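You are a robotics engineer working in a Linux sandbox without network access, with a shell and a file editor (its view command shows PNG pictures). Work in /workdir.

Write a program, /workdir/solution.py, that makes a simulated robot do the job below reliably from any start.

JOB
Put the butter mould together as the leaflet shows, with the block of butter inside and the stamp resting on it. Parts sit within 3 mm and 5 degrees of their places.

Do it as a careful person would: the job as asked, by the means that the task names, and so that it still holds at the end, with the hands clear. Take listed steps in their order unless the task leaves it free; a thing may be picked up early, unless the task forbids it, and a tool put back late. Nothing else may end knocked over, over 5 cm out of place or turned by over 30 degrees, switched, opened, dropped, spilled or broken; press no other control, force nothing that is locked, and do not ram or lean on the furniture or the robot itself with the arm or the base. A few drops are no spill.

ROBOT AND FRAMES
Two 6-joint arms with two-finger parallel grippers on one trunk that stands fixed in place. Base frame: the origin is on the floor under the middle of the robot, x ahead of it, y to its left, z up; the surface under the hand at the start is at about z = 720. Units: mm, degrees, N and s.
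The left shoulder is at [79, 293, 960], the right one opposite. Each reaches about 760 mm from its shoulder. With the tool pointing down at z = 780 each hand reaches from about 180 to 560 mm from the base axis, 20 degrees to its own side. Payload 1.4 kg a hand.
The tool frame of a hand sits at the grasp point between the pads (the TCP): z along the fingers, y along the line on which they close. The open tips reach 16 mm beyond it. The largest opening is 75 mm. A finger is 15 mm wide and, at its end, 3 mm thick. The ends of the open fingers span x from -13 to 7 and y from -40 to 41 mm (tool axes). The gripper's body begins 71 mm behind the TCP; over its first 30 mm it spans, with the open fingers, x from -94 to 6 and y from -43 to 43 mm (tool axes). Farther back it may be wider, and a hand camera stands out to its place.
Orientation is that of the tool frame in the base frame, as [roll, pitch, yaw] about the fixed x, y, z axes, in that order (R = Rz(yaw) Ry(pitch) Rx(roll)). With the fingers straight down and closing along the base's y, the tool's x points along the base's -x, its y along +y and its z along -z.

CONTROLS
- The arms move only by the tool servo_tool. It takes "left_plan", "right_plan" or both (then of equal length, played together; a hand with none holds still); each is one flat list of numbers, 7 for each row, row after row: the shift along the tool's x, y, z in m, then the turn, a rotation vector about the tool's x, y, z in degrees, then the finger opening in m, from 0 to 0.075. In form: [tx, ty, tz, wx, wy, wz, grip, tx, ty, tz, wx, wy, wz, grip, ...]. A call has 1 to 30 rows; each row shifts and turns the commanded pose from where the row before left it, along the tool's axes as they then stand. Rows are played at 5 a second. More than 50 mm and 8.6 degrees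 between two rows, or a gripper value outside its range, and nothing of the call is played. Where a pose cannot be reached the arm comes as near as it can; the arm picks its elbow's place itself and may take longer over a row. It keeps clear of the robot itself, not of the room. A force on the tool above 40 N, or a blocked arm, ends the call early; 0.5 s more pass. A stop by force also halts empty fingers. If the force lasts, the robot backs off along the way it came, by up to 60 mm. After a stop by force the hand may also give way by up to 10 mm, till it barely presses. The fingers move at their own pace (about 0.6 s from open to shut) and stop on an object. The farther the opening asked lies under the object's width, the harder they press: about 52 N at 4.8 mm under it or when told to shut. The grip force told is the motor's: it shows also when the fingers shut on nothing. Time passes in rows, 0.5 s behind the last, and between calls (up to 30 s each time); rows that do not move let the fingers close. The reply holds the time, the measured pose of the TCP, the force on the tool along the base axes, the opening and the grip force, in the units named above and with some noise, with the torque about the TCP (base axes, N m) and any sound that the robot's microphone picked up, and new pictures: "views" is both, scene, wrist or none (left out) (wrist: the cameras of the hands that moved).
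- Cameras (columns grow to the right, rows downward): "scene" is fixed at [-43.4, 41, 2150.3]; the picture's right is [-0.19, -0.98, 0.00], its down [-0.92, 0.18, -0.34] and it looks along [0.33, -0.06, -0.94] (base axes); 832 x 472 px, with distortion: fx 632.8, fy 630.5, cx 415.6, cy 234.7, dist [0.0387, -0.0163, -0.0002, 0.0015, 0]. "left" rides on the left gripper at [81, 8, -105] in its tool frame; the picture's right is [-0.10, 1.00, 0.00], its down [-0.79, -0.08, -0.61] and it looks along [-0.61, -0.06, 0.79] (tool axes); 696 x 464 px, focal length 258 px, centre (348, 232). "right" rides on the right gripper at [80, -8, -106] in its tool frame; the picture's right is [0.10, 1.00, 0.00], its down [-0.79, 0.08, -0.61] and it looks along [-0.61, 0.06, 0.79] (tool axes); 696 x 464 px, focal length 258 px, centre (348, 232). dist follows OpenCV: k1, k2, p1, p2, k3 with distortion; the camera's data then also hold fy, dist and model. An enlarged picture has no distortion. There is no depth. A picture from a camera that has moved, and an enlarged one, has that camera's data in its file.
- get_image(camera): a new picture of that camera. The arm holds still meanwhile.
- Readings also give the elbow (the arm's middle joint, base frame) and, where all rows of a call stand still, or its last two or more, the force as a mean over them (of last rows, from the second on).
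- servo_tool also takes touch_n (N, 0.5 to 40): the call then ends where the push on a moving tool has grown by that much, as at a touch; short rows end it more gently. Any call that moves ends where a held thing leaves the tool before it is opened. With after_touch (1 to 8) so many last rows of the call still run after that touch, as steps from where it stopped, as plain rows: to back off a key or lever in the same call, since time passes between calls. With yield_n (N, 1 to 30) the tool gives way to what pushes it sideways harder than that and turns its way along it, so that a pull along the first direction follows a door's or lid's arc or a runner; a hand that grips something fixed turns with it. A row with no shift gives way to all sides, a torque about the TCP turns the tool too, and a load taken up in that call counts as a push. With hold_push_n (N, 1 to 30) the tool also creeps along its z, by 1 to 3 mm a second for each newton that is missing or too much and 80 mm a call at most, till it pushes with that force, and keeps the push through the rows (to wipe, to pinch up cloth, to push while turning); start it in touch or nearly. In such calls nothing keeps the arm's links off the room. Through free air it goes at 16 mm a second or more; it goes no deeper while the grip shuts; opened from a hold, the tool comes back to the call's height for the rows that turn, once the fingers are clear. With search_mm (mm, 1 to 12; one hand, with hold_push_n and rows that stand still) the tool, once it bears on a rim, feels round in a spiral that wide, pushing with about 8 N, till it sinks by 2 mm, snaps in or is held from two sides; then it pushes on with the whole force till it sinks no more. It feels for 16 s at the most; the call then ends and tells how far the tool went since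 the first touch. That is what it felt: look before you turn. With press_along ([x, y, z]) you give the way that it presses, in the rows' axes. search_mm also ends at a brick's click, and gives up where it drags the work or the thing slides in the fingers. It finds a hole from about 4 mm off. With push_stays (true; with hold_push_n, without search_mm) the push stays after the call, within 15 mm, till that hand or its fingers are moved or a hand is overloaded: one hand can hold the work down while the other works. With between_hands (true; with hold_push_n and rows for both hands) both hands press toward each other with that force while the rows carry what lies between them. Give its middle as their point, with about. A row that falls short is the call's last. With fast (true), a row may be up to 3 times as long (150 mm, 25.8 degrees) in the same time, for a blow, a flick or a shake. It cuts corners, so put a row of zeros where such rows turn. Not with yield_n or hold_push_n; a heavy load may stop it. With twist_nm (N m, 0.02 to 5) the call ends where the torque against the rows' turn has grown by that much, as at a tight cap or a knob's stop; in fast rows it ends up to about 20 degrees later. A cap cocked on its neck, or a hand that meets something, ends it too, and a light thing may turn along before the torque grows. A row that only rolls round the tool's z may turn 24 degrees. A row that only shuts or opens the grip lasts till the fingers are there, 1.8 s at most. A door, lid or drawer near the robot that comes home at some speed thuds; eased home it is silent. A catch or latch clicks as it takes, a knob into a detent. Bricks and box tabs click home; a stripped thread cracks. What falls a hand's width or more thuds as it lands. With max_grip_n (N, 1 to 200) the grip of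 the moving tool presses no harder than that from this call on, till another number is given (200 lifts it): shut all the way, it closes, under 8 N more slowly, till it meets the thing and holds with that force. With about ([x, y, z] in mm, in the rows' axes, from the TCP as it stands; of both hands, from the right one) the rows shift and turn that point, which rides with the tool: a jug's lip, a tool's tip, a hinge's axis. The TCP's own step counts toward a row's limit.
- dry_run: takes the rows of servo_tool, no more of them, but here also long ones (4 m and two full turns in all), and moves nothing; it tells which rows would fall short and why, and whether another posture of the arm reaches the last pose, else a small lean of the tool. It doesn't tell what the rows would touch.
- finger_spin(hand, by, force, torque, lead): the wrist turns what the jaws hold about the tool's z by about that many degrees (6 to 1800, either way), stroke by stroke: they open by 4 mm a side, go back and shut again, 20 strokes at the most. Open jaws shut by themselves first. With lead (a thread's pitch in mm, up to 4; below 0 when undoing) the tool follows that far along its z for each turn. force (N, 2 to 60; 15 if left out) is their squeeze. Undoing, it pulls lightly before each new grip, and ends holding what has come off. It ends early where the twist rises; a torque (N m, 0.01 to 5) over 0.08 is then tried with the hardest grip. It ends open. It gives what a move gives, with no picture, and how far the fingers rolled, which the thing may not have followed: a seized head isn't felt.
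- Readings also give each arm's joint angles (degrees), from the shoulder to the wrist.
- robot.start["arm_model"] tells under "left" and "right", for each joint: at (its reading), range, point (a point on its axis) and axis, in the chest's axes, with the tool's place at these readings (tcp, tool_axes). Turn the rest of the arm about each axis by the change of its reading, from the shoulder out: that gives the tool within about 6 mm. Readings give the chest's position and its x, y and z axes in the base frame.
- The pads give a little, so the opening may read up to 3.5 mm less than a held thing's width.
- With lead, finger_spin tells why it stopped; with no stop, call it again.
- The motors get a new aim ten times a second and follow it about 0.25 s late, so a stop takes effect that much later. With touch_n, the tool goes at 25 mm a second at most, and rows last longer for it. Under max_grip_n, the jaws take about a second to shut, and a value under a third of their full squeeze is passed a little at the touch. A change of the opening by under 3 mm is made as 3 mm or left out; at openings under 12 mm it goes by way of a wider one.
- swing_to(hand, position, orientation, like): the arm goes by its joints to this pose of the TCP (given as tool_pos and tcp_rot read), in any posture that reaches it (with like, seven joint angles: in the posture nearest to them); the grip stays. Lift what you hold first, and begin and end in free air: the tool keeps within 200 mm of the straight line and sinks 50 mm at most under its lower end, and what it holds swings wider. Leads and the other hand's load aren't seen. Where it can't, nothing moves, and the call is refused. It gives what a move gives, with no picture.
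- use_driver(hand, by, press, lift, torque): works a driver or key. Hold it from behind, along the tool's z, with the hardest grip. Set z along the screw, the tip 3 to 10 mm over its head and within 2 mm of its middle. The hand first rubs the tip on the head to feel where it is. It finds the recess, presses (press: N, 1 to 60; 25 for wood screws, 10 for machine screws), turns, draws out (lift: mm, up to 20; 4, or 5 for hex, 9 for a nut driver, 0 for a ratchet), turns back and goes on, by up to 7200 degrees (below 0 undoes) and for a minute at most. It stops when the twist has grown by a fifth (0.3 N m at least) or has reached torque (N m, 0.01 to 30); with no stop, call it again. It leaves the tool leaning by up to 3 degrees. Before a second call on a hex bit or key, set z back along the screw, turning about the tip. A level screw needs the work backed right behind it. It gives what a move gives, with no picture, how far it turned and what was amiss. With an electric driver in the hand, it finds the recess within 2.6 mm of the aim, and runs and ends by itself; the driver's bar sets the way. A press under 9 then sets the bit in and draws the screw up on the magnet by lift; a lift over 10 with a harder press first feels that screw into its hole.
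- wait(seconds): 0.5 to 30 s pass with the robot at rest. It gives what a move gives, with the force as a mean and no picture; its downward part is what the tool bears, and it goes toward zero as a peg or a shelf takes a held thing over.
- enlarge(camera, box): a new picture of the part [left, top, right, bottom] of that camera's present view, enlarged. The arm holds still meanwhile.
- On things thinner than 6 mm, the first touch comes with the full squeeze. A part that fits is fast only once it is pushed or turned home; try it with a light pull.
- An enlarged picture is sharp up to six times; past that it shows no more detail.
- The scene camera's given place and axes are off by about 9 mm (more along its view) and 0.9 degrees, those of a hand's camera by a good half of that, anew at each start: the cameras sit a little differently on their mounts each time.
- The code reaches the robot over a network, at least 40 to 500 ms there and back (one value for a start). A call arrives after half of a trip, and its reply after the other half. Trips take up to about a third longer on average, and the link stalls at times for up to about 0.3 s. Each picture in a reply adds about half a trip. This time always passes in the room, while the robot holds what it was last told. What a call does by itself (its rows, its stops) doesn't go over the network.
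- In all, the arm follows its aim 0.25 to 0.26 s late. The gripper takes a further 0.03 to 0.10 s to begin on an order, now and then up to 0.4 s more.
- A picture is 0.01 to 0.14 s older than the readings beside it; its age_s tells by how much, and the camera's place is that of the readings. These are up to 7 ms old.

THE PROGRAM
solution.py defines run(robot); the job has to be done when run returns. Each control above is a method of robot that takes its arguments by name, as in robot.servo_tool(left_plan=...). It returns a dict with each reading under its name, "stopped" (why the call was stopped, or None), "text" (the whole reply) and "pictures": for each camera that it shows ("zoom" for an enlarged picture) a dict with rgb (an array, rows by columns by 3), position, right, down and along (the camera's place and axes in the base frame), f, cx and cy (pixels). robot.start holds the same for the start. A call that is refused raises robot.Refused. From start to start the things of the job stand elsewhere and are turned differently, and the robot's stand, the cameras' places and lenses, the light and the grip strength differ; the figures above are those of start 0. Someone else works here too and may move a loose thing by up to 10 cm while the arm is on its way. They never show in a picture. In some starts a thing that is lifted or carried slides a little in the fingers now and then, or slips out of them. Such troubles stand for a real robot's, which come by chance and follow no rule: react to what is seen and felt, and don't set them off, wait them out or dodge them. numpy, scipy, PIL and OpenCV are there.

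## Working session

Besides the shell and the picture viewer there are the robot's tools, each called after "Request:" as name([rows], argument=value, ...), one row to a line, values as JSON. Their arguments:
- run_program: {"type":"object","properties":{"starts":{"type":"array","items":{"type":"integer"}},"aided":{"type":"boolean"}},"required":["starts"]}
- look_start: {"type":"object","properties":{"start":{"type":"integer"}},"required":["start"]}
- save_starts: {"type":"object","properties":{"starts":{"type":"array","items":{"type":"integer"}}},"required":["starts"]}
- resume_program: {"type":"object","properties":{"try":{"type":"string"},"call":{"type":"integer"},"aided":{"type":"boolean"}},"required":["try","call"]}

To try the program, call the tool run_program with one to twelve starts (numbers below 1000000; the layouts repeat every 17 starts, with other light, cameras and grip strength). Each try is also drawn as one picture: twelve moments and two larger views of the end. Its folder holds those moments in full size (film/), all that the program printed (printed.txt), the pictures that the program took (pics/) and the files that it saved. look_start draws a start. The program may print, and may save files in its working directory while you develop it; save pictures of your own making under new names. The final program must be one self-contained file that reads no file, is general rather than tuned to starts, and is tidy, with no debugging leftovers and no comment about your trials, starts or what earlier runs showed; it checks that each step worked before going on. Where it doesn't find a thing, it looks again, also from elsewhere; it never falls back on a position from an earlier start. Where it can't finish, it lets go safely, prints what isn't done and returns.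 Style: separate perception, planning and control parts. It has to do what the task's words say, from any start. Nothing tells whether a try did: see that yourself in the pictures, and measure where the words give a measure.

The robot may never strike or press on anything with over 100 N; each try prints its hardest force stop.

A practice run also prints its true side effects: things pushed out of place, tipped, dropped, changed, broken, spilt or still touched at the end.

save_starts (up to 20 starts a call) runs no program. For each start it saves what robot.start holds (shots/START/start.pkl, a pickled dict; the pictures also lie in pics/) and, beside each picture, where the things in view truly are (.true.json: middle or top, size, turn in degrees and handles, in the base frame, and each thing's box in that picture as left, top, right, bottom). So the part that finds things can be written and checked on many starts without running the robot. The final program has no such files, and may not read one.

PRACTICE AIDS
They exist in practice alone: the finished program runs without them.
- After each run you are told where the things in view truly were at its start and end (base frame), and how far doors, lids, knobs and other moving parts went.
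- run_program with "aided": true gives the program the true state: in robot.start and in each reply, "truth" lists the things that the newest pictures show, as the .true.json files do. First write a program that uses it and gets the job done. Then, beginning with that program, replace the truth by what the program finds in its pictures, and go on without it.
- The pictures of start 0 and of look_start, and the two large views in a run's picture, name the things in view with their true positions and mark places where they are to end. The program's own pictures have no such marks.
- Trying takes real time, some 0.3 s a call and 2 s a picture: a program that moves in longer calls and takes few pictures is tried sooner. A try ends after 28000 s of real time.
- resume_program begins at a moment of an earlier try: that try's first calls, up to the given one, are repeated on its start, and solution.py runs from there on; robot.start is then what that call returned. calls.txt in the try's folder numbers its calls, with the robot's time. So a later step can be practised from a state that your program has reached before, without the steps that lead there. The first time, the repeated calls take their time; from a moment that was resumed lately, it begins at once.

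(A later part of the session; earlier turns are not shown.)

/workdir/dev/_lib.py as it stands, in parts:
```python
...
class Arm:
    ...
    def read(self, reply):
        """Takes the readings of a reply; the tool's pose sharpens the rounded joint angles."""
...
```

```bash
cd /workdir && cat src/24_hand.py src/25_room.py src/60_routes.py; cat dev/harness.py dev/drops.py
```

```text
TABLE = 720.0
FULL_OPENING = 75.0
DOWN = pose(np.diag([-1.0, 1.0, -1.0]))
PAD, TIP = np.array([-3.0, 0.0, 6.0]), np.array([0.0, 0.0, 16.0])

# A finger in the tool's frame, from its tip back: z, the x of its back edge, and its thickness.
FINGER = np.array([(16, -4.8, 2.5), (11, -9.4, 3.5), (6, -14.0, 4.4), (0, -18.9, 5.5), (-8, -23.9, 6.8),
                   (-14, -27.7, 8.7), (-20, -31.6, 11.3), (-30, -41, 15.5), (-40, -56, 19.7), (-50, -72, 26),
                   (-60, -95, 32)])
FINGER_FRONT = 6.0
HAND_BODY = [box((-95, 7), 96, (-90, -60)), box((-74, -14), 60, (-200, -90))]
HAND_CAMERA = [box((-14, 78), 24, (-122, -106)), box((74, 102), 42, (-128, -100))]
ARM_LINKS = [box(84, 76, (-40, 300)), box(84, 76, (-40, 288)), box((-100, 36), 68, (-30, 106))]


def finger_boxes(opening):
    return [box((back, FINGER_FRONT + 1), (sign * opening / 2, sign * (opening / 2 + thickness + 0.5)), (low, high + 0.5))
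            for sign in (1, -1) for (high, _, _), (low, back, thickness) in zip(FINGER, FINGER[1:])]


def arm_solids(linkage, joints, opening, with_camera=True):
    *links, _, tool = linkage.frames(joints)
    gripper = finger_boxes(opening) + HAND_BODY + (HAND_CAMERA if with_camera else [])
    return [(frame, link[None]) for frame, link in zip(links, ARM_LINKS)] + [(tool, np.array(gripper))]


FINGER_BALLS = np.array([(x, sign * thickness / 2, min(z, 16 - thickness / 2), thickness / 2)
                         for sign in (1, -1) for z, back, thickness in FINGER
                         for x in np.linspace(back + thickness / 2, FINGER_FRONT - thickness / 2, 4)])
HAND_BALLS = np.vstack([FINGER_BALLS, fill_with_balls(HAND_BODY + HAND_CAMERA) + (0, 0, 0, 3)])
HAND_BALL_SIDES = np.r_[np.sign(FINGER_BALLS[:, 1]), np.zeros(len(HAND_BALLS) - len(FINGER_BALLS))]
LINK_BALLS = [fill_with_balls([link]) + (0, 0, 0, 6) for link in ARM_LINKS]


class FingerOutline:
    """The outline of the two fingers as their own camera sees it; it serves as a Shape."""

    radius = 0.0

    def __init__(self, opening):
        back = [(x, 0, z) for z, x, _ in FINGER[:7]]
        front = [(FINGER_FRONT, 0, FINGER[0, 0])] + [(FINGER_FRONT, thickness, z) for z, _, thickness in FINGER[:9]]
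        pieces = np.array([pair for line in (back, front) for pair in zip(line, line[1:])]) + (0, opening / 2, 0)
        pieces = np.vstack([pieces, pieces * (1, -1, 1)])
        self.edge = np.repeat(np.arange(len(pieces)), 3)
        self.along = (pieces[:, 1] - pieces[:, 0])[self.edge]
        self.points = pieces[self.edge, 0] + self.along * np.tile((0.2, 0.5, 0.8), len(pieces))[:, None]
        self.face_a = self.face_b = np.zeros_like(self.points)

    def edges_from(self, eye):
        return np.arange(len(self.points)), self.points, np.ones(len(self.points), bool)

TABLE_SOLID = (np.eye(4), np.array([box(4000, 4000, (0, TABLE))]))
TRUNK_SOLID = (np.eye(4), np.array([box((-250, 160), 870, (0, 855)), box((-250, 80), 330, (0, 1500)),
                                    box((-20, 120), (240, 360), (0, 1010)), box((-20, 120), (-360, -240), (0, 1010))]))


def placed_balls(frames, balls):
    centres = apply(frames, balls[..., :3])
    return np.concatenate([centres, np.broadcast_to(balls[..., 3:], centres.shape[:-1] + (1,))], axis=-1)


def hand_balls(tools, openings):
    apart = np.multiply.outer(np.multiply.outer(openings, HAND_BALL_SIDES / 2), (0, 1, 0, 0))
    return placed_balls(tools, HAND_BALLS + apart)


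def arm_balls(linkage, joints, opening):
    *links, _, tools = linkage.frames(joints)
    return np.concatenate([hand_balls(tools, opening)] + [placed_balls(*pair) for pair in zip(links, LINK_BALLS)], axis=-2)


def clearance(balls, solids, enough=60.0):
    """For each set of balls, the gap to the nearest solid. A solid is a pose and its boxes."""
    flat = balls.reshape(-1, 4)
    gaps = np.full(len(flat), enough)
    for frame, boxes in solids:
        local = apply(inverse(frame), flat[:, :3])
        beyond = np.maximum(boxes[:, 0].min(axis=0) - local, local - boxes[:, 1].max(axis=0)).max(axis=1)
        near = np.flatnonzero(beyond - flat[:, 3] < gaps)
        gaps[near] = np.minimum(gaps[near], box_distance(boxes, local[near]) - flat[near, 3])
    return gaps.reshape(balls.shape[:-1]).min(axis=-1, initial=enough)
# ----------------------------------------------------------------------------
# Planning
# ----------------------------------------------------------------------------

# An idle arm waits at its post, from where its camera watches the work. From the lookouts it searches.
POST = np.array([-33.5, 6, 97.5, 78, 65, -31.5])
LOOKOUTS = np.array([(10, 15, 92, 70, 90, 0), (45, 15, 92, 70, 90, 0), (25, 40, 55, 60, 90, 0), (-15, 15, 92, 70, 90, 0.0)])


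def other(side):
    return "left" if side == "right" else "right"


class Router:
    """Finds ways for an arm through the room. It works in true joint angles and moves nothing."""

    def __init__(self, world):
        self.world = world

    def within_reach(self, side, tools, spare=2.0):
        """The joint angles for some tool poses, or the nearest that the arm can take."""
        linkage = self.world.hands[side].linkage
        return np.clip(linkage.inverse(tools, spare), linkage.LOW, linkage.HIGH)

    def _with_load(self, side, tools, balls):
        """Adds the balls that fill a hand's load."""
        loads = [placed_balls(tools @ load.link.value, load.shape.balls) for load in self.world.borne_by(self.world.hands[side])]
        return np.concatenate([balls] + loads, axis=-2)

    def _balls(self, side, tools):
        return self._with_load(side, tools, hand_balls(tools, self.world.hands[side].width))

    def gaps(self, side, joints):
        """The room round an arm and its load in some postures."""
        hand = self.world.hands[side]
        tools = hand.linkage.forward(joints)
        whole = self._with_load(side, tools, arm_balls(hand.linkage, joints, hand.width))
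        return np.min([clearance(self._balls(side, tools), [TRUNK_SOLID]),
                       clearance(whole, self.world.hands[other(side)].solids(), 85) - 25,
                       clearance(whole, [TABLE_SOLID] + self.world.solids(self.world.borne_by(hand)))], axis=0)

    def _is_clear(self, side, path, distance):
        """Whether a path keeps a distance; it may begin and end close to things."""
        joints = np.vstack([np.linspace(a, b, 2 + int(np.abs(b - a).max() / 2)) for a, b in zip(path, path[1:])])
        gaps, points = self.gaps(side, joints), self.world.hands[side].linkage.forward(joints)[:, :3, 3]
        needed = [gaps[end] - 2 + 0.25 * np.linalg.norm(points - points[end], axis=1) for end in (0, -1)]
        return bool((gaps >= np.minimum(np.minimum(*needed), distance)).all())

    def _arches(self, side, ends):
        """Pairs of postures over two poses of the tool, from low to high."""
        balls = self._balls(side, ends)
        lowest = (balls[..., 2] - balls[..., 3]).min(axis=1) - TABLE
        return [list(self.within_reach(side, shift(z=np.maximum(height - lowest, 0)) @ ends, 8.0))
                for height in (90, 115, 145, 190, 250)]

    def route(self, side, goal):
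        """Joint targets that lead to `goal` over everything on the table, or None. The hand may have to back off first."""
        hand, rng = self.world.hands[side], self.world.rng
        if self.gaps(side, goal) < 2:
            return None
        ends = hand.linkage.forward([hand.joints, goal])
        backed = ends @ shift(z=(-40, 0))
        detours = self._arches(side, ends) + [[self.within_reach(side, backed[0])] + vias for vias in self._arches(side, backed)]
        for pick in rng.integers(1, len(detours), 40):
            *first, last = detours[pick]
            middle = (first[-1] + last) / 2 + rng.normal(size=6) * (10, 15, 20, 20, 20, 10)
            detours.append(first + [np.clip(middle, hand.linkage.LOW + 3, hand.linkage.HIGH - 3), last])
        return next((vias + [goal] for distance in (25, 10) for vias in detours
                     if self._is_clear(side, [hand.joints] + vias + [goal], distance)), None)
import pickle,time,os,traceback
np.set_printoptions(precision=1,suppress=True,linewidth=200)
LOG=open('log.txt','w',buffering=1); COUNT=[0]; CALLS=[0]; STATE={'t':0,'truth':{}}
def log(*a): print('[%d %.0fs]'%(CALLS[0],STATE['t']),*a,file=LOG)
NAMES={'base':'butter mould base','side board':'grooved side board','end board':'dark end board','hoop':'mould hoop','butter':'block of cold butter','stamp':'butter stamp','slab':'butter slab','long rack':'long board rack','short rack':'short board rack'}
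SHORT={'base':'B','side board':'S','end board':'E','hoop':'H','butter':'Bu','stamp':'St','slab':'Sl','long rack':'LR','short rack':'SR','leaflet':'Lf'}
class Spy:
    def __init__(s,r): s._r=r; s.start=r.start; s.Refused=r.Refused
    def __getattr__(s,n):
        f=getattr(s._r,n)
        def g(**k):
            if CALLS[0]>=globals().get('MAXCALLS',700): raise Enough()
            CALLS[0]+=1; out=f(**k); STATE['t']=out.get('time_s',STATE['t'])
            if out.get('truth'): new={t['name'] for t in out['truth']}; STATE['truth']=list(out['truth'])+[t for t in STATE['truth'] if t['name'] not in new]
            if out.get('stopped') or any('out of reach' in x for x in out): log('STOP',n,out.get('stopped'),[(x,out[x]) for x in out if 'reach' in x])
            snd=[(x,out[x]) for x in out if 'sound' in x or 'heard' in x or 'micro' in x]
            if snd: log('SOUND',snd)
            return out
        return g
def truth_error(w,th):
    T=[t for t in STATE['truth'] if t['name']==NAMES.get(th.name)]; B=[t for t in STATE['truth'] if t['name']==NAMES['base']]
    if not T: return ''
    mid=lambda x:apply(x.pose,(x.shape.corners.min(0)+x.shape.corners.max(0))/2)
    c=mid(th); t=min(T,key=lambda t:np.linalg.norm(c-t['centre'])); e=c-t['centre']
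    if B and th is not w.base and not w.base.lost and np.linalg.norm(c-mid(w.base))<170: return '<%.0f,%.0f,%.0f>'%tuple(e-(mid(w.base)-B[0]['centre']))
    return '(%.0f,%.0f,%.0f)'%tuple(e)
def overlay(world,view,bodies,text):
    im=np.clip(view.image,0,255).astype(np.uint8)[...,::-1].copy(); bodies=[b for b in bodies if not b.root.lost]
    if bodies:
        for u in EdgeSamples(world.belief,view,bodies,world.occluders(view.camera)).pixel: cv2.circle(im,tuple(np.int32(u*16)),12,(255,255,0),-1,cv2.LINE_AA,4)
    cv2.rectangle(im,(0,0),(8*len(text),18),(0,0,0),-1); cv2.putText(im,text,(4,14),0,0.45,(255,255,255),1)
    cv2.imwrite('ov_%03d.jpg'%COUNT[0],im,[cv2.IMWRITE_JPEG_QUALITY,80])
def wrap(cls,name,before=None,after=None):
    f=getattr(cls,name)
    def g(self,*a,**k):
        if before: before(self,*a,**k)
        try: r=f(self,*a,**k)
        except Mishap as e:
            if not getattr(e,'logged',0): e.logged=1; log('MISHAP',e,'in',name)
            raise
        if after: after(self,r,*a,**k)
        return r
    setattr(cls,name,g)
import io,zlib,base64
def known_objects():
    table={}
    for n,v in list(globals().items()):
        if isinstance(v,type) and v.__module__==World.__module__ or n in('Carry','Holds'): table['c:'+n]=v
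        if isinstance(v,Kind):
            table['k:'+v.name]=v; table['s:'+v.name]=v.shape
            if v.fit:
                for i,seat in enumerate(v.fit.seats):
                    for j,p in enumerate(seat): table['p:%s:%d:%d'%(v.name,i,j)]=p
    return table
def dumps(obj,keep=None):
    ids={id(v):k for k,v in known_objects().items()}
    class P(pickle.Pickler):
        def persistent_id(s,o):
            if isinstance(o,Spy): return 'robot'
            if isinstance(o,np.ndarray) and o.ndim==3 and o.size>200000:
                return ('img',cv2.imencode('.png',np.clip(o+.5,0,255).astype(np.uint8))[1].tobytes()) if any(o is k for k in (keep if isinstance(keep,list) else [keep])) else 'none'
            return ids.get(id(o))
    b=io.BytesIO(); P(b,4).dump(obj); return zlib.compress(b.getvalue(),1)
def loads(data,robot=None):
    table=dict(known_objects(),robot=robot,none=None)
    class U(pickle.Unpickler):
        def persistent_load(s,k): return cv2.imdecode(np.frombuffer(k[1],np.uint8),1).astype(np.float32) if isinstance(k,tuple) else table[k]
    return U(io.BytesIO(zlib.decompress(data))).load()
DUMPS=[0]
def before_fit(self,view,bodies): STATE['before']=self.belief.save()
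def after_fit(self,sup,view,bodies):
    if globals().get('DUMPALL') or DUMPS[0]<30 and any(v is not None and v<0.68 and (b.seat is None or v<0.5) for b,v in sup.items()):
        DUMPS[0]+=1; now=self.belief.save(); self.belief.restore(STATE['before'])
        open('fit_%03d.pkl'%(COUNT[0]+1),'wb').write(dumps((self,view,bodies,STATE['truth']),view.image)); self.belief.restore(now)
    COUNT[0]+=1; s=' '.join('%s=%s'%(SHORT[b.name],'-' if v is None else '%.2f'%v) for b,v in sup.items())
    overlay(self,view,bodies,f'{COUNT[0]} {view.camera} {s}')
    log('   look',COUNT[0],view.camera[0],s,' '.join(SHORT[b.name]+truth_error(self,b) for b in (bodies[:1]+bodies[1:][-1:]) if truth_error(self,b)))
wrap(World,'fit',before=before_fit,after=after_fit)
wrap(World,'find',after=lambda s,r,th,*a:log(' find',th.name,r,th.pose[:3,3] if r else '','%.0f tilt %.0f'%(heading(th.pose),tilt(th.pose)) if r else '',truth_error(s,th) if r else ''))
def after_survey(self,pics):
    for p in pics: COUNT[0]+=1; overlay(self,p.view,self.known(),f'{COUNT[0]} survey {p.view.camera}')
    log(' survey',COUNT[0],'lost',[t.name for t in self.lost()])
wrap(World,'survey',after=after_survey)
wrap(World,'_check_grooves',before=lambda s,v,b:STATE.update(votes=b.groove_votes,ev=groove_evidence(v,b.pose,s.occluders(v.camera,[b]))),after=lambda s,r,v,b:b.seat is None and log('     grooves',v.camera[0],s.things.index(b),'%.1f %+.1f'%(STATE['votes'],STATE['ev'])))
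wrap(World,'calibrate',after=lambda s,r,v:log('calibrate',v.camera,r))
def show(c):
    if c is None or c.thing is None: return str(c and 'NO WAY')
    return '%s %s cost %.1f %s %s'%(c.thing.name,c.side,c.cost,'' if c.taken is None else to_twist(c.taken@DOWN),'SEAT %s'%c.seat[:2,3] if c.seat is not None else '%s %s %s %s'%('SHOVE' if c.held is None else 'TABLE',c.place[:2,3],offset(c.place,c.thing.pose),'xyz'[np.abs(c.place[2,:3]).argmax()]))+(' THEN '+show(c.sequel) if c.sequel else '')
wrap(Planner,'next_carry',after=lambda s,r:log('=== PLAN',show(r)))
wrap(Planner,'onward',after=lambda s,r,*a,**k:log('=== ONWARD',show(r)))
wrap(Skills,'take',after=lambda s,r,c:log(' taken, width',s.held_width,'N',s.arms[c.side].squeeze,'in hand',to_twist(c.held@c.thing.link.value)))
def rel(s,r,side,part,seat): log('  REL',to_twist(inverse(seat)@inverse(s.world.base.pose)@part.pose),'base',s.world.base.pose[:2,3],'%.1f'%heading(s.world.base.pose))
wrap(Skills,'_see_mould',after=rel)
for n in ('_land','_feel_along','let_go','_check_seated','rise','deliver','_centre'): wrap(Skills,n,before=lambda s,*a,n=n,**k:log(' >',n))
wrap(Skills,'_push_home',after=lambda s,r,*a:log(' > push_home',r))
wrap(Skills,'_check_seated',after=lambda s,r,p,*a:log(' SEATED',p.name))
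wrap(Skills,'travel'); wrap(Job,'_advance',before=lambda s:open('state_%03d.pkl'%CALLS[0],'wb').write(dumps((s,CALLS[0],COUNT[0]))))
MOVES=[]
def before_follow(s,path,speed=30.0,free=True,**k): MOVES.append(dict(side=s.side,path=np.array(path),speed=speed,free=free,q0=s.joints.copy(),aim0=s.aim.copy(),droop=s.drag.state.T.ravel().copy(),dir0=s.direction.copy()))
def after_follow(s,r,*a,**k): MOVES[-1].update(call=CALLS[0],q=s.joints.copy(),aim=s.aim.copy(),dir=s.direction.copy(),done=r,force=s.reply[s.side+'_contact_force'],torque=s.reply[s.side+'_ft_torque'],width=s.width,by=[f.name for f in traceback.extract_stack() if f.name not in('g','_follow','after_follow')][-2:])
wrap(Arm,'follow',before=before_follow,after=after_follow)
def before_find(self,thing,pictures,*a):
    STATE['trials']=[]
    if thing.handled and len(pictures)>1 and STATE.setdefault('finds',0)<14:
        STATE['finds']+=1; open('find_%03d.pkl'%CALLS[0],'wb').write(dumps((self,thing,[p.view for p in pictures],STATE['truth']),[p.view.image for p in pictures]))
wrap(World,'find',before=before_find,after=lambda s,r,th,*a:th.handled and log('     ratings',' '.join(STATE['trials'])))
wrap(World,'_try_place',after=lambda s,r,th,src,pl,fr,p:STATE['trials'].append('%s%s%.0f'%('T' if fr[3]==2 else '',src.view.camera[0],100*r)))
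class Enough(BaseException): pass
_run=run
def run(robot):
    t=time.time()
    try:
        if 'RESUME' in globals():
            job,CALLS[0],COUNT[0]=loads(base64.b64decode(RESUME),Spy(robot)); job.mishaps.clear(); job.__dict__.setdefault('in_doubt',False); job.run()
        else: _run(Spy(robot))
    except Enough: print('ENOUGH')
    except Exception: log(traceback.format_exc()); print('CRASH',traceback.format_exc()[-600:])
    try:
        B=[t for t in STATE['truth'] if t['name']==NAMES['base']][0]; F=inverse(shift(*B['centre'][:2])@turn('z',B['yaw']))
        log('FINAL',*['%s%s%.0f'%(SHORT[k],apply(F,t['centre']),(t['yaw']-B['yaw']+90)%360-90) for k in ('side board','end board','hoop','butter','stamp') for t in STATE['truth'] if t['name']==NAMES[k]])
    except Exception: pass
    pickle.dump(MOVES,open('moves.pkl','wb')); log('END real %.0f s cpu %.0f s'%(time.time()-t,time.process_time()))
# Practice only: opens the fingers during some carries, to exercise the recovery.
DROP={'rng':None,'done':set(),'arm':False}
def before_travel(s,side,goal):
    part=s.world.held()
    if DROP['rng'] is None: DROP['rng']=np.random.default_rng(int(abs(s.world.robot.start['pictures']['scene']['position'][0])*10)+globals().get('DROPSEED',0))
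    if part is not None and part.kind.fit and part.parent.name==side and id(part) not in DROP['done']:
        DROP['done'].add(id(part))
        if DROP['rng'].random()<DROPS.get(part.name,0): DROP['arm']=True
wrap(Skills,'travel',before=before_travel)
_play=Arm._play
def play(s,aims,**k):
    if not DROP['arm'] or len(aims)<8: return _play(s,aims,**k)
    DROP['arm']=False; n=3+int((len(aims)-3)*DROP['rng'].random()**1.4); log('TEST DROP at row',n,'of',len(aims))
    if not _play(s,aims[:n]): return False
    s.opening=min(s.width+9,75); _play(s,(aims[n:n+2]+aims[-1:])[:2]); s.opening=0; _play(s,[s.aim]*8)
    return True
Arm._play=play
```

```bash
cd /workdir && for s in 0 1 13 16 2; do echo == $s; head -c 900 runs/047_start$s/trials.txt; echo; done; python3 - <<'E'
import re,glob,numpy as np
for f in sorted(glob.glob('/workdir/runs/047_start*/trials.txt')):
    t=open(f).read()
    m=re.findall(r'>0.00@(\d+):([\d.]+)/([\d.]+)',t)
    a=np.array(m,float)
    print(f[-24:-11],a[0,0],'w',np.percentile(a[:,1],[0,10,50,90,100]),'F',np.percentile(a[:,2],[0,10,50,90,100]))
E
```

```text
== 0
74.9>0.00@10:46.8/8.7(3.4) 
 74.9>0.00@10:47.2/6.4(2.7) 47.2>0.00@10:47.2/6.6(62.8) 74.9>0.00@10:47.2/6.3(2.6) 
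 74.9>0.00@10:47.9/6.4(2.6) 
 74.9>0.00@10:47.2/8.4(3.0) 
 74.9>0.00@10:47.2/7.4(2.9) 
 74.9>0.00@10:47.9/6.5(2.7) 
 74.9>0.00@10:46.8/8.4(3.0) 
 74.9>0.00@10:47.2/6.8(2.8) 
 74.9>0.00@10:46.8/9.3(2.7) 
 74.9>0.00@10:47.2/8.5(2.9) 
 74.9>0.00@10:47.5/6.2(2.7) 
 74.5>0.00@10:46.8/7.6(2.5) 
 74.9>0.00@10:46.8/9.2(3.0) 
 74.9>0.00@10:46.8/9.5(2.9) 
 74.9>0.00@10:46.8/9.1(2.7) 
 74.9>0.00@10:47.2/7.8(2.9) 
 74.9>0.00@10:47.5/6.1(2.6) 
 74.9>0.00@10:46.8/8.0(3.0) 
 74.9>0.00@10:47.2/7.8(2.9) 
 74.9>0.00@10:47.2/7.0(2.9) 
 74.9>0.00@10:47.2/7.3(2.9) 
 74.9>0.00@10:47.2/7.7(2.6) 
 74.9>0.00@10:47.2/8.0(2.9) 
 74.9>0.00@10:47.5/8.4(2.9) 
 74.5>0.00@10:47.5/7.9(2.5) 
 74.5>0.00@10:47.2/9.3(2.8) 
 74.9>0.00@10:47.2/7.1(2.6) 
 74.9>0.00@10:47.5/5.4(2.7) 
 74.5>0.00@10:46.8/7.7(2.9) 
 74.9
== 1
74.9>0.00@8:47.6/6.3(3.6) 
 74.9>0.00@8:47.2/7.6(2.8) 47.2>0.00@8:47.2/7.5(63.3) 74.9>0.00@8:47.2/7.3(3.1) 
 74.9>0.00@8:48.4/14.9(2.7) 
 74.9>0.00@8:48.0/8.7(3.4) 
 74.9>0.00@8:47.6/12.8(2.7) 
 74.9>0.00@8:48.8/5.5(2.9) 
 74.9>0.00@8:48.4/5.0(2.9) 
 74.5>0.00@8:47.6/8.7(2.7) 
 74.9>0.00@8:47.2/7.7(2.8) 
 74.9>0.00@8:47.2/8.2(3.2) 
 74.9>0.00@8:47.2/7.9(3.1) 
 74.9>0.00@8:47.6/8.0(2.7) 
 74.9>0.00@8:47.2/8.2(3.2) 
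 74.9>0.00@8:47.2/7.0(2.7) 
 74.9>0.00@8:47.6/7.6(2.7) 
 74.9>0.00@8:47.6/7.2(2.7) 
 74.5>0.00@8:47.2/8.7(2.8) 
 74.9>0.00@8:47.6/12.3(2.8) 
 74.9>0.00@8:48.8/5.0(2.9) 
 74.9>0.00@8:48.4/5.3(2.9) 
 74.5>0.00@8:48.4/4.8(3.0) 
 74.9>0.00@8:47.6/8.3(2.7) 
 74.9>0.00@8:47.6/8.8(3.4) 
 74.9>0.00@8:48.0/8.3(2.9) 
 74.9>0.00@8:48.0/9.3(2.8) 
 74.9>0.00@8:47.6/8.3(3.1) 
 74.9>0.00@8:46.8/9.8(2.9) 
 74.9>0.00@8:46.8/8.7(3.2) 
 74.9>0.00@8:47.2/7.0(3.1) 
 74.9>0.00@8:48.4/14.8(2.7) 
 74.
== 13
75.0>0.00@10:46.4/14.6(2.8) 
 75.0>0.00@10:47.1/6.2(2.5) 47.1>0.00@10:47.1/6.3(62.4) 75.0>0.00@10:47.1/5.9(2.8) 
 75.0>0.00@10:47.2/7.1(2.4) 
 75.0>0.00@10:47.1/11.7(2.4) 
 74.7>0.00@10:46.9/7.9(2.4) 
 75.0>0.00@10:47.5/7.6(2.8) 
 74.5>0.00@10:47.1/8.8(2.8) 
 75.0>0.00@10:47.2/7.0(2.8) 
 75.0>0.00@10:47.2/6.3(2.6) 
 75.0>0.00@10:47.1/6.1(2.4) 
 75.0>0.00@10:47.2/6.4(3.0) 
 75.0>0.00@10:46.4/8.8(3.4) 
 75.0>0.00@10:46.0/10.1(2.6) 
 75.0>0.00@10:46.0/9.3(3.2) 
 75.0>0.00@10:46.4/8.5(2.8) 
 75.0>0.00@10:46.0/10.3(2.6) 
 75.0>0.00@10:45.8/14.9(2.6) 
 74.5>0.00@10:47.1/7.9(2.8) 
 75.0>0.00@10:47.2/5.9(2.4) 
 74.7>0.00@10:47.1/6.8(2.8) 
 75.0>0.00@10:45.8/14.6(2.6) 
 74.5>0.00@10:46.8/6.3(2.4) 
 74.8>0.00@10:45.8/14.6(2.6) 
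 74.5>0.00@10:46.9/7.9(2.9) 
 74.8>0.00@10:46.8/8.1(3.2) 
 74.8>0.00@10:46.6/8.4(2.8) 
 74.5>0.00@10:46.0/8.3(2.8) 
 75.0>0.00@10:45.8/9.6(2.6) 
 74.7>0.00@10:45.8/10.1(2.6
== 16
74.7>0.00@8:46.7/10.3(3.7) 
 74.7>0.00@8:47.1/7.5(2.5) 47.1>0.00@8:47.1/7.4(62.7) 75.0>0.00@8:47.5/5.6(2.7) 
 74.5>0.00@8:48.6/6.7(2.7) 
 74.7>0.00@8:48.1/13.6(2.5) 
 75.0>0.00@8:47.7/12.2(2.5) 
 74.9>0.00@8:46.9/9.2(3.3) 
 74.9>0.00@8:46.7/9.1(3.2) 
 74.7>0.00@8:46.9/7.5(2.9) 
 75.0>0.00@8:47.1/8.6(3.2) 
 75.0>0.00@8:48.1/8.8(3.1) 
 75.0>0.00@8:48.8/6.1(3.2) 
 74.9>0.00@8:51.3/4.5(2.5) 
 75.0>0.00@8:50.2/7.2(2.3) 
 75.0>0.00@8:50.0/6.3(2.7) 
 74.9>0.00@8:49.0/6.9(2.7) 
 75.0>0.00@8:48.1/12.8(2.5) 
 75.0>0.00@8:48.3/8.9(3.1) 
 75.0>0.00@8:47.3/8.6(2.5) 
 75.0>0.00@8:47.7/5.6(2.7) 
 74.7>0.00@8:46.7/8.8(3.3) 
 74.7>0.00@8:46.9/9.2(3.2) 
 75.0>0.00@8:47.3/8.2(3.0) 
 75.0>0.00@8:47.5/6.6(2.5) 
 74.5>0.00@8:48.5/5.5(2.7) 
 74.5>0.00@8:48.5/5.6(2.7) 
 75.0>0.00@8:47.7/13.4(2.5) 
 74.7>0.00@8:47.7/9.2(3.3) 
 74.7>0.00@8:47.9/8.0(2.5) 
 74.9>0.00@8:48.8/5.4(2.7) 
 74.9>0.00@8:47.7/7.8(2.5) 
 74
== 2
74.9>0.00@8:47.2/7.4(2.9) 
 74.9>0.00@8:47.6/5.6(2.7) 47.6>0.00@8:47.6/6.2(62.2) 74.9>0.00@8:47.2/8.3(2.8) 
 74.9>0.00@8:47.6/7.7(2.8) 
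 74.5>0.00@8:47.2/8.9(2.4) 
 74.9>0.00@8:47.6/7.9(2.4) 
 74.9>0.00@8:47.6/6.8(2.7) 
 74.5>0.00@8:46.8/8.9(2.5) 
 74.9>0.00@8:47.2/8.4(2.8) 
 74.9>0.00@8:47.2/7.2(2.4) 
 74.9>0.00@8:47.2/7.5(2.4) 
 74.9>0.00@8:47.2/7.5(2.7) 
 74.9>0.00@8:47.2/7.2(2.7) 
 74.9>0.00@8:47.6/5.0(2.5) 
 74.5>0.00@8:46.4/13.2(2.6) 
 74.9>0.00@8:47.6/5.7(2.4) 
 74.9>0.00@8:46.8/9.5(3.1) 
 74.9>0.00@8:46.8/9.5(3.1) 
 74.9>0.00@8:47.2/8.4(3.1) 
 74.9>0.00@8:47.2/6.9(2.7) 
 74.9>0.00@8:47.6/6.1(2.6) 
 74.9>0.00@8:47.6/5.8(2.5) 
 74.9>0.00@8:47.2/6.5(3.1) 
 74.9>0.00@8:47.2/7.8(2.5) 
 74.9>0.00@8:47.6/7.7(2.3) 
 74.5>0.00@8:47.6/7.8(2.8) 
 74.9>0.00@8:48.0/6.6(3.2) 
 74.9>0.00@8:47.2/8.5(2.5) 
 74.9>0.00@8:46.8/8.2(2.5) 
 74.9>0.00@8:47.6/5.6(2.6) 
 74.9>0.00@8:47.6/6.9(2.8) 
 74.5>0
ns/047_start0 10.0 w [46.4 46.8 47.2 47.5 47.9] F [ 5.4  6.4  7.9  9.3 15. ]
ns/047_start1 8.0 w [46.8 47.2 47.6 48.4 49.1] F [ 4.8   6.37  8.2   9.78 14.9 ]
s/047_start10 10.0 w [46.6 47.  47.2 47.8 48.5] F [ 6.2  7.   8.4  9.5 10.4]
s/047_start12 10.0 w [46.7 47.  47.3 48.1 49. ] F [ 5.7   6.51  8.2   9.1  10.4 ]
s/047_start13 10.0 w [45.4 45.6 46.  47.1 47.5] F [ 5.6   6.3   9.35 13.79 15.9 ]
s/047_start14 10.0 w [46.5  46.81 47.   47.5  48.2 ] F [ 6.7   7.34  8.75  9.99 10.8 ]
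s/047_start15 10.0 w [46.5 46.9 47.3 47.9 49.6] F [ 5.6   6.81  8.4   9.6  10.8 ]
s/047_start16 8.0 w [46.7 47.1 47.7 48.6 51.3] F [ 4.5   5.6   7.95  9.29 14.5 ]
ns/047_start2 8.0 w [46.4 46.8 47.2 48.  49.5] F [ 4.5  5.8  7.5  9.  14.7]
ns/047_start4 12.0 w [45.2 45.6 46.4 47.6 48. ] F [ 6.4   7.71 10.7  11.9  18.3 ]
ns/047_start5 12.0 w [45.9 46.2 47.1 47.7 48. ] F [ 7.    7.52  9.6  12.1  17.1 ]
ns/047_start6 12.0 w [45.8 46.  46.2 47.6 48.1] F [ 7.1   7.71 11.4  12.4  15.  ]
```

```bash
cd /workdir && cat src/40_world.py
```

```text
class JointLink(Link):
    """An arm. Its value is how far the true joint angles lie from the readings."""

    def __init__(self, linkage, reading):
        super().__init__(np.zeros(6))
        self.linkage, self.reading = linkage, reading

    def matrix(self):
        return self.linkage.forward(self.reading + self.value)

    def basis(self):
        return self.linkage.jacobian(self.reading + self.value)

    def moved(self, value, change):
        return value + change


class Hand(Body):
    """What is believed about one arm and its fingers."""

    def __init__(self, side, link):
        super().__init__(side, None, link)
        self.linkage, self.width = link.linkage, FULL_OPENING

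    @property
    def joints(self):
        return self.link.reading + self.link.value

    def solids(self, with_camera=True):
        return arm_solids(self.linkage, self.joints, self.width, with_camera)


# How freely a thing can shift (mm) and turn (degrees) where it is.
LYING = np.array([1, 1, 0.05, 0.02, 0.02, 0.6])
LEANING = np.array([1, 1, 1, 1.5, 1.5, 1])
TUMBLED = np.array([1, 1, 1, 2, 2, 2])
RACKED = np.array([1.5, 0.6, 0.15, 0.8, 0.15, 0.4])


class Thing(Body):
    """A thing of the job. Its parent is the hand, rack or base that bears it; None for the table."""

    def __init__(self, kind, link):
        super().__init__(kind.name, kind.shape, link)
        self.kind, self.freedom, self.seat, self.groove_votes = kind, LYING, None, 0.0
        self.lost, self.handled = True, False
        self.trail = np.zeros(3), np.inf    # where it was last known to be, and how far from there it is looked for

    @property
    def root(self):
        return self.parent if isinstance(self.parent, Thing) else self

    @property
    def solid(self):
        return self.pose, self.shape.solid

    @property
    def corners(self):
        return apply(self.pose, self.shape.corners)

    @property
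    def pivot(self):
        """The axes, in its own frame, to which its freedom refers."""
        if isinstance(self.parent, Hand):
            return inverse(self.link.value) @ shift(*PAD)
        return np.eye(4) if self.parent else pose(self.link.value[:3, :3].T)


def lying_pose(kind, place):
    """The pose on the table into which a thing sinks from a pose just over it."""
    rest = max(kind.rests, key=lambda rest: (place @ inverse(rest))[2, 2])
    level = place @ inverse(rest)
    return shift(level[0, 3], level[1, 3], TABLE) @ turn("z", heading(level)) @ rest


def is_seated(place, seat):
    return (offset(place, seat) < (3, 4)).all()


def grounded(shape, place):
    """A pose over the origin with the same rotation, and the shape's lowest corner at height 0."""
    rotation = pose(place[:3, :3])
    return shift(z=-apply(rotation, shape.corners)[:, 2].min()) @ rotation


def camera_pose(picture):
    left, _, right = np.linalg.svd(np.array([picture["right"], picture["down"], picture["along"]], float).T)
    return pose(left @ right, picture["position"])


class World:
    """Where the things, the hands and the cameras are believed to be."""

    JOINT_ERROR = np.array([0.8, 1.2, 1.5, 2.2, 2.2, 2.2])
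    GOOD_FIT, SURE_FIT, CLEAR_FIT, PLAIN_FIT = 0.5, 0.68, 0.75, 0.82
    FINEST_PIXEL = 0.28

    def __init__(self, robot, arms):
        self.robot, self.belief, self.rng = robot, Belief(), np.random.default_rng(0)
        pictures = robot.start["pictures"]
        chains = {"scene": [self.belief.add(Link(camera_pose(pictures["scene"])), (8, 8, 16, 1, 1, 1))]}
        self.hands, self.things, self.ground = {}, [], np.zeros((0, 3))
        for side, arm in arms.items():
            link = self.belief.add(JointLink(arm.linkage, arm.joints), self.JOINT_ERROR)
            mount = Link(inverse(link.matrix()) @ camera_pose(pictures[side]))
            self.hands[side], chains[side] = Hand(side, link), [link, self.belief.add(mount, (4, 4, 7, 0.4, 0.4, 0.4))]
        self.cameras = {name: View(name, pictures[name], chain) for name, chain in chains.items()}
        for kind in (BASE, LONG_RACK, SHORT_RACK, HOOP, LEAFLET, BUTTER, STAMP, SLAB):
            thing = self._add(kind)
            if kind in RACKS:
                board, spacing = RACKS[kind]
                for sign in (1, -1):
                    self.put(self._add(board), thing, shift(0, sign * spacing, RACK_FLOOR), RACKED, 1.5)
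        self.base = self.all(BASE)[0]

    # What is where

    def _add(self, kind):
        self.things.append(Thing(kind, self.belief.add(Link(np.eye(4)), np.zeros(6))))
        return self.things[-1]

    def all(self, kind):
        return [thing for thing in self.things if thing.kind is kind]

    def known(self):
        return [thing for thing in self.things if not thing.root.lost]

    def lost(self):
        return [thing for thing in self.things if thing.lost]

    def borne_by(self, body):
        return [thing for thing in self.things if thing.parent is body]

    def held(self):
        return next((thing for thing in self.things if isinstance(thing.parent, Hand)), None)

    def known_near(self, thing):
        """The other things that can show in a close picture of one."""
        return [one for one in self.known() if one is not thing and np.linalg.norm((one.pose - thing.pose)[:3, 3]) < 180]

    def touching(self, thing):
        balls = placed_balls(thing.pose, thing.shape.balls)
        return [one for one in self.known() if one is not thing and clearance(balls, [one.solid]) < 6]

    def family(self, thing):
        """A thing with what it stands in, and whatever else stands in that."""
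        return [thing.root] + self.borne_by(thing.root)

    def loose_parts(self):
        """The parts that are not in their seats, in the order of the steps."""
        return [part for kind in STEPS for part in self.all(kind) if part.seat is None]

    def open_seats(self, kind):
        taken = [part.seat for part in self.all(kind)]
        return [index for index, seat in enumerate(kind.fit.seats) if not any(a is b for a in seat for b in taken)]

    def solids(self, without=()):
        return [thing.solid for thing in self.known() if thing not in without]

    def occluders(self, camera, without=()):
        return self.solids(without) + [solid for side, hand in self.hands.items() for solid in hand.solids(side != camera)]

    def put(self, thing, parent, place, freedom, doubt=1.0):
        """Notes that a thing now lies at about `place` in its parent's frame."""
        thing.parent, thing.freedom, thing.lost, thing.seat = parent, np.asarray(freedom), False, None
        thing.shape, thing.handled = thing.kind.shape, thing.handled or bool(thing.kind.fit) and isinstance(parent, Hand)
        if thing.kind.soft and isinstance(parent, Hand):
            thing.shape = thing.shape.squeezed(np.abs(place[1, :3]).argmax(), parent.width)
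        self.belief.reset(thing.link, place)
        self.loosen(thing, doubt)

    def put_in_seat(self, part, seat):
        self.put(part, self.base, seat, part.kind.fit.slack)
        part.seat = seat

    def _note_if_seated(self, thing):
        """Allows for a part that has fallen, or was left, in a seat."""
        for index in self.open_seats(thing.kind) if thing.handled and not self.base.lost else ():
            for seat in thing.kind.fit.seats[index]:
                if is_seated(inverse(self.base.pose) @ thing.pose, seat):
                    self.put_in_seat(thing, seat)

    def turn_over(self, thing, axis, degrees):
        """Turns a thing's model about its middle; all that is known of its place is kept."""
        self.belief.attach(thing.link, thing.shape.turned(axis, degrees))
        self.loosen(thing, 1)

    def lose(self, thing):
        thing.trail = thing.pose[:3, 3], 200.0
        thing.parent, thing.lost, thing.seat = None, True, None
        for member in self.family(thing):
            member.groove_votes *= member.seat is not None

    def loosen(self, thing, factor):
        self.belief.loosen(thing.link, factor * thing.freedom, thing.pivot)

    def jostle(self, thing, factor):
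        """Allows for a thing having been pushed about, along with what is seated in it."""
        self.loosen(thing.root, factor)
        for member in self.borne_by(thing.root):
            if member.seat is None:
                self.loosen(member, 0.5)
            else:
                self.put_in_seat(member, member.seat)

    def follow_arm(self, arm, strained):
        """Takes an arm's new readings; the joints' errors change with its posture and its load."""
        hand = self.hands[arm.side]
        travel = np.abs(arm.joints - hand.link.reading)
        if travel.max() > 0.15:
            share = 0.1 + 0.1 * strained + 0.004 * (travel + travel.max())
            self.belief.loosen(hand.link, self.JOINT_ERROR * np.minimum(share, 0.6))
        hand.link.reading, hand.width = arm.joints, arm.width

    def note_ground(self):
        """Remembers where things have stood: between those places the table is known to be."""
        corners = np.vstack([self.ground] + [thing.corners for thing in self.known() if thing.parent is None])
        self.ground = corners[corners[:, 2] < TABLE + 15]

    # Pictures

    def whole_view(self, camera):
        return View(camera, self.robot.get_image(camera=camera)["pictures"][camera], self.cameras[camera].chain)

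    def close_view(self, camera, points, margin):
        """A new view, enlarged on some points with `margin` mm round them; None if they are out of sight."""
        whole = self.cameras[camera]
        seen = apply(inverse(whole.pose), points)
        pixels, pixel_size = whole.pixels(seen), max(np.median(seen[:, 2]), 50) / whole.focal[0]
        pad = 4 + margin / pixel_size
        low, high = np.maximum(pixels.min(axis=0) - pad, 0), np.minimum(pixels.max(axis=0) + pad, whole.size)
        if (high - low).min() < 8 or seen[:, 2].max() < 50:
            return None
        size = np.maximum(high - low, whole.size * np.clip(self.FINEST_PIXEL / pixel_size, 1 / 6, 1))
        low = np.clip((low + high - size) / 2, 0, whole.size - size)
        reply = self.robot.enlarge(camera=camera, box=[int(edge) for edge in np.r_[low, low + size]])
        return View(camera, reply["pictures"]["zoom"], whole.chain)

    def calibrate(self, view):
        """Finds how a hand's camera sits on its mount, from the fingers that it sees."""
        hand, prior = self.hands[view.camera], self.belief.save()
        fingers = Body("fingers", FingerOutline(hand.width), hand.link)
        (share, _), = fit_edges(self.belief, view, [fingers], list, self.rng)
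        if share < self.SURE_FIT:
            self.belief.restore(prior)
        self.belief.loosen(view.chain[1], (0.3, 0.3, 0.4, 0.1, 0.1, 0.1))
        return share >= self.SURE_FIT

    def _fit_once(self, view, things):
        supports, prior = {}, self.belief.save()
        while things:
            results = fit_edges(self.belief, view, things, lambda: self.occluders(view.camera), self.rng)
            supports.update({thing: share if count >= 15 else None for thing, (share, count) in zip(things, results)})
            good = [thing for thing in things if supports[thing] is None or supports[thing] >= self.GOOD_FIT]
            if len(good) == len(things):
                break
            self.belief.restore(prior)
            things = good
        return supports

    def fit(self, view, things):
        """Fits things to a view. Gives each one's support, or None where too little of it is in sight.

        Things that fit badly get a second chance with more freedom.
        """
        self.belief.loosen(view.chain[-1], (0.05, 0.05, 0.05, 0.02, 0.02, 0.02))
        prior = self.belief.save()
        supports = self._fit_once(view, things)
        doubtful = [thing for thing in things if supports[thing] is not None and supports[thing] < self.SURE_FIT]
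        if doubtful:
            first = self.belief.save()
            self.belief.restore(prior)
            for thing in doubtful:
                self.loosen(thing, 5)
            if view.camera in self.hands:
                self.belief.loosen(view.chain[0], 0.3 * self.JOINT_ERROR)
            second = self._fit_once(view, things)
            gains = {thing: (second[thing] or 0) - support for thing, support in supports.items() if support is not None}
            if sum(gains.values()) > 0.15 and any((second[thing] or 0) > self.SURE_FIT for thing in doubtful):
                return second
            self.belief.restore(first)
        return supports

    def _view_of(self, camera, things, focus=None):
        """A close view of some things, or of some points among them, as wide as the doubt about their places needs."""
        doubt = max(self.belief.spread(thing.chain, self.cameras[camera].chain)[:3].max() for thing in things)
        focus = np.vstack([thing.corners for thing in things]) if focus is None else focus
        return self.close_view(camera, focus, 8 + 2 * doubt)

    def look(self, camera, things, focus=None):
        """Takes a close picture of some things and brings the belief up to date with it."""
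        view = self._view_of(camera, things, focus)
        if view is None:
            return dict.fromkeys(things)
        supports = self.fit(view, things)
        for thing in things:
            if thing.kind is SIDE_BOARD and thing is not self.held() and (supports[thing] or 0) > self.GOOD_FIT:
                self._check_grooves(view, thing)
        return supports

    def _check_grooves(self, view, board):
        """Turns a side board's model round if the pictures, taken together, show the grooves on its other face."""
        board.groove_votes += groove_evidence(view, board.pose, self.occluders(view.camera, [board]))
        if board.groove_votes < -2:
            board.groove_votes *= -1
            self.turn_over(board, "z", 180)
            board.seat = None

    # Searching

    def colour_views(self, cameras):
        return [ColourMaps(self.whole_view(camera), self.occluders(camera)) for camera in cameras]

    def _template(self, thing, rest):
        return Template([(thing.kind, rest)] + [(one.kind, rest @ one.link.value) for one in self.borne_by(thing)], self.rng)

    def _standing_places(self, thing, pictures):
        rest = thing.kind.rests[0]
        template, ranked = self._template(thing, rest), []
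        for colours in pictures:
            colours.discount(self.occluders(colours.view.camera))
            ranked += [(score, (colours, place @ rest)) for score, place in template.likely_places(colours, self.rng)]
        return [candidate for score, candidate in sorted(ranked, key=lambda pair: -pair[0]) if score > 0.5]

    def _tumbled_places(self, part, pictures):
        layers = [([TABLE_SOLID], TABLE_TOP)] + [([one.solid], one.kind.material) for one in self.known() if one is not part]
        silhouettes = [Silhouette(colours, layers + [(self.occluders(colours.view.camera, self.things), WHITE)])
                       for colours in pictures]
        return tumbled_places(part.kind, silhouettes, *part.trail, self.rng)

    def _candidates(self, thing, pictures):
        """What the colours suggest for a lost thing: the picture, a pose, and the thing's freedom there."""
        if not thing.handled:
            for source, place in distinct(self._standing_places(thing, pictures), thing.shape)[:6]:
                yield source, place, LEANING if thing.kind in (BUTTER, LEAFLET) else LYING
        elif not self.base.lost:
            for index in self.open_seats(thing.kind):
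                yield pictures[0], self.base.pose @ thing.kind.fit.seats[index][0], 0.3 * LYING
        if thing.kind.fit and len(pictures) > 1:
            for source, place in distinct(self._tumbled_places(thing, pictures), thing.shape)[:8]:
                yield source, place, TUMBLED

    def _rating(self, thing, colours, supports):
        """How well the edges and the colours of a picture bear out a thing on the table; None if it is out of sight."""
        family, rest = self.family(thing), grounded(thing.shape, thing.pose)
        shares = [supports[member] for member in family if supports[member] is not None]
        match = self._template(thing, rest).match(colours, thing.pose @ inverse(rest), [member.solid for member in family],
                                                  self.occluders(colours.view.camera, family))
        return math.sqrt(np.mean(shares) * match) if shares and match is not None else None

    def _try_place(self, thing, source, place, freedom, pictures):
        """Fits a thing to all pictures, beginning at a place that one of them suggests; rates the outcome."""
        family, ratings = self.family(thing), []
        self.put(thing, None, place, freedom, 5)
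        self.belief.loosen(thing.link, (80, 80, 0, 0, 0, 4), thing.pivot)
        self.belief.sighted(thing.chain, source.view.chain, 5 + np.ptp(thing.shape.corners) / 60)
        for colours in sorted(pictures, key=lambda picture: picture is not source):
            prior = self.belief.save()
            rating = self._rating(thing, colours, self._fit_once(colours.view, family))
            ratings += [] if rating is None else [rating]
            if not ratings or ratings[0] < self.GOOD_FIT:
                return 0.0
            if colours is not source and (rating or 0) < self.SURE_FIT:
                self.belief.restore(prior)
        room = clearance(placed_balls(thing.pose, thing.shape.balls), self.solids(family))
        return (sum(ratings) + 0.5 * self.SURE_FIT) / (len(ratings) + 0.5) if room > -6 else 0.0

    def confirm(self, thing, cameras):
        """Rates a find on close pictures. These also tell it from poses that look the same from afar, and if it lies flat."""
        family, found, trials = self.family(thing), (thing.freedom, self.belief.save()), []
        views = list(filter(None, (self._view_of(camera, family) for camera in cameras)))
        for twin, flat in itertools.product((None, *thing.kind.twins), {False, thing.freedom is TUMBLED}):
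            thing.freedom = found[0]
            self.belief.restore(found[1])
            if twin:
                self.turn_over(thing, *twin)
            if thing.kind.reversible and thing.pose[:3, 2] @ (-0.5, 0, 1) < -0.1:
                self.turn_over(thing, "y", 180)
            if flat and (offset(lying_pose(thing.kind, thing.pose), thing.pose) > (18, 12)).any():
                continue
            if flat:
                self.put(thing, None, lying_pose(thing.kind, thing.pose), LYING, 5)
            supports = [share for share in (self.fit(view, family)[thing] for view in views) if share is not None] or [0]
            favour = abs(thing.pose[2, 2]) * (0.03 if thing.handled else 0.4) + 0.05 * flat + 0.02 * (not twin)
            trials.append((np.mean(supports) + favour, np.mean(sorted(supports)[-2:]), thing.freedom, self.belief.save()))
        _, support, thing.freedom, state = max(trials, key=lambda trial: trial[0])
        self.belief.restore(state)
        return support

    def find(self, thing, pictures, least=0.0):
        """Looks for a lost thing in pictures of one moment."""
        prior, trials = self.belief.save(), []
        for source, place, freedom in self._candidates(thing, pictures):
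            rating = self._try_place(thing, source, place, freedom, pictures)
            trials.append((rating, source, freedom, self.belief.save()))
            self.belief.restore(prior)
            if rating > self.PLAIN_FIT:
                break
        least_afar, least_close = (self.GOOD_FIT, self.CLEAR_FIT) if thing.handled else (self.SURE_FIT, self.GOOD_FIT)
        for rating, source, thing.freedom, state in sorted(trials, key=lambda trial: -trial[0])[:2]:
            self.belief.restore(state)
            cameras = [colours.view.camera for colours in pictures if thing.kind.fit or colours is source]
            if rating > max(least, least_afar) and self.confirm(thing, cameras) > least_close:
                self._note_if_seated(thing)
                return True
        self.belief.restore(prior)
        thing.lost, thing.trail = True, (thing.trail[0], 1.15 * thing.trail[1])
        return False

    def _line_up(self, colours):
        """Fits a picture to the known things and rates them. If they don't fit, what was learnt of the arm is dropped."""
        view, known = colours.view, self.known()
        for last_try in (view.camera not in self.hands, True):
            prior, supports = self.belief.save(), self.fit(view, known)
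            ratings = {thing: self._rating(thing, colours, supports) for thing in known if thing.parent is None}
            ratings = {thing: rating for thing, rating in ratings.items() if rating is not None}
            if ratings and np.percentile(list(ratings.values()), 75) > self.CLEAR_FIT:
                return ratings
            self.belief.restore(prior)
            if last_try or not ratings:
                return {}
            self.belief.reset(view.chain[0], np.zeros(6))
            self.belief.loosen(view.chain[0], self.JOINT_ERROR)

    def _reconsider(self, thing, pictures, ratings):
        """Gives up a place that no picture bears out. One that they bear out only fairly well may yield to a better."""
        if np.mean(ratings) > self.PLAIN_FIT - 0.04:
            return
        freedom = thing.freedom
        self.lose(thing)
        if max(ratings) > self.GOOD_FIT and not self.find(thing, pictures, np.mean(ratings) + 0.05):
            thing.freedom, thing.lost = freedom, False

    def survey(self):
        """Checks the known things and finds what it can. The scene camera's plain finds line the other cameras up."""
        pictures = self.colour_views(self.cameras)
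        for thing in self.lost():
            if thing.kind in (BASE, HOOP, *RACKS):
                self.find(thing, pictures[:1], self.CLEAR_FIT)
        ratings = [self._line_up(colours) for colours in pictures]
        for thing in self.known():
            self._reconsider(thing, pictures, [each[thing] for each in ratings if thing in each] or [1])
        for thing in self.lost():
            self.find(thing, pictures)
        return pictures
```

```bash
cd /workdir && grep -h -E "STOP|MISHAP" runs/039_*/log.txt | sed -e 's/^\[[^]]*\] //' | cut -c1-110 | sort | uniq -c | sort -rn; echo; grep -h -E "STOP|MISHAP" runs/044_*/log.txt | sed -e 's/^\[[^]]*\] //' | cut -c1-110 | sort | uniq -c | sort -rn; cat dev/ed.py; cat src/00_head.py
```

```text
      6 MISHAP the side board lies otherwise than thought in take
      3 MISHAP the stamp left the fingers in travel
      2 STOP servo_tool stopped in row 3 (right hand): the held thing left the tool; the commanded pose is now the mea
      1 STOP servo_tool stopped in row 6 (right hand): the held thing left the tool; the commanded pose is now the mea
      1 STOP servo_tool stopped in row 5 (right hand): the held thing left the tool; the commanded pose is now the mea
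      1 STOP servo_tool stopped in row 4 (right hand): the held thing left the tool; the commanded pose is now the mea
      1 MISHAP the end board is not where it was in _feel_along
      1 MISHAP the butter left the fingers in let_go

     14 MISHAP the side board left the fingers in travel
     11 STOP servo_tool stopped in row 3 (right hand): the held thing left the tool; the commanded pose is now the mea
     10 MISHAP the stamp left the fingers in travel
     10 MISHAP the hoop left the fingers in travel
      9 MISHAP the end board left the fingers in travel
      8 MISHAP the side board lies otherwise than thought in take
      8 MISHAP the butter left the fingers in travel
      4 MISHAP the base is nowhere to be seen in _advance
      3 STOP servo_tool stopped in row 3 (left hand): the held thing left the tool; the commanded pose is now the meas
      2 STOP servo_tool stopped in row 9 (right hand): the held thing left the tool; the commanded pose is now the mea
      2 MISHAP the left arm has no free way in travel
      2 MISHAP the end board lies otherwise than thought in take
      1 STOP servo_tool stopped in row 8 (right hand): the held thing left the tool; the commanded pose is now the mea
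      1 STOP servo_tool stopped in row 7 (left hand): the held thing left the tool; the commanded pose is now the meas
      1 STOP servo_tool stopped in row 6 (right hand): the held thing left the tool; the commanded pose is now the mea
      1 STOP servo_tool stopped in row 6 (left hand): the held thing left the tool; the commanded pose is now the meas
      1 STOP servo_tool stopped in row 5 (right hand): the held thing left the tool; the commanded pose is now the mea
      1 STOP servo_tool stopped in row 5 (left hand): the held thing left the tool; the commanded pose is now the meas
      1 STOP servo_tool stopped in row 1 (left hand): the held thing left the tool; the commanded pose is now the meas
      1 MISHAP the stamp left the fingers in take
      1 MISHAP the stamp is not where it was in take
      1 MISHAP the right arm was stopped: stopped in row 6 (right hand): the held thing left the tool; the commanded p
      1 MISHAP the hoop has moved in take
      1 MISHAP the end board left the fingers in deliver
      1 MISHAP the butter left the fingers in _centre
      1 MISHAP the butter is not where it was in take
      1 MISHAP the butter is not where it was in _feel_along
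def sub(f,a,b,n=1):
    f=f if '/' in f else __import__('glob').glob('/workdir/src/%s*'%f)[0]
    s=open(f).read(); assert s.count(a)>=1,(f,a); assert n==0 or s.count(a)==1,('many',f,a); open(f,'w').write(s.replace(a,b))
def cut(f,a,b,new):
    """replace from a up to (not including) b"""
    f=f if '/' in f else __import__('glob').glob('/workdir/src/%s*'%f)[0]
    s=open(f).read(); i=s.index(a); j=s.index(b,i) if b else len(s); open(f,'w').write(s[:i]+new+s[j:])
"""Puts the butter mould together in the leaflet's order: side boards, end boards, hoop, butter, stamp.

Perception finds the things by their colours and fits their edges to the pictures. One estimate holds the things, the
cameras and the errors of the arms' joints together, so a hand is placed by what is seen and not by its readings.
Planning chooses the next carry, the hand, the grasp and the way there. Control drives the arms and checks each step.
When a step goes wrong, the job looks again and plans anew. Units are mm, degrees and N; a pose is a 4 x 4 matrix.
"""

import collections
import dataclasses
import functools
import itertools
import math

import cv2
import numpy as np
from scipy.spatial import ConvexHull
from scipy.spatial.transform import Rotation
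```

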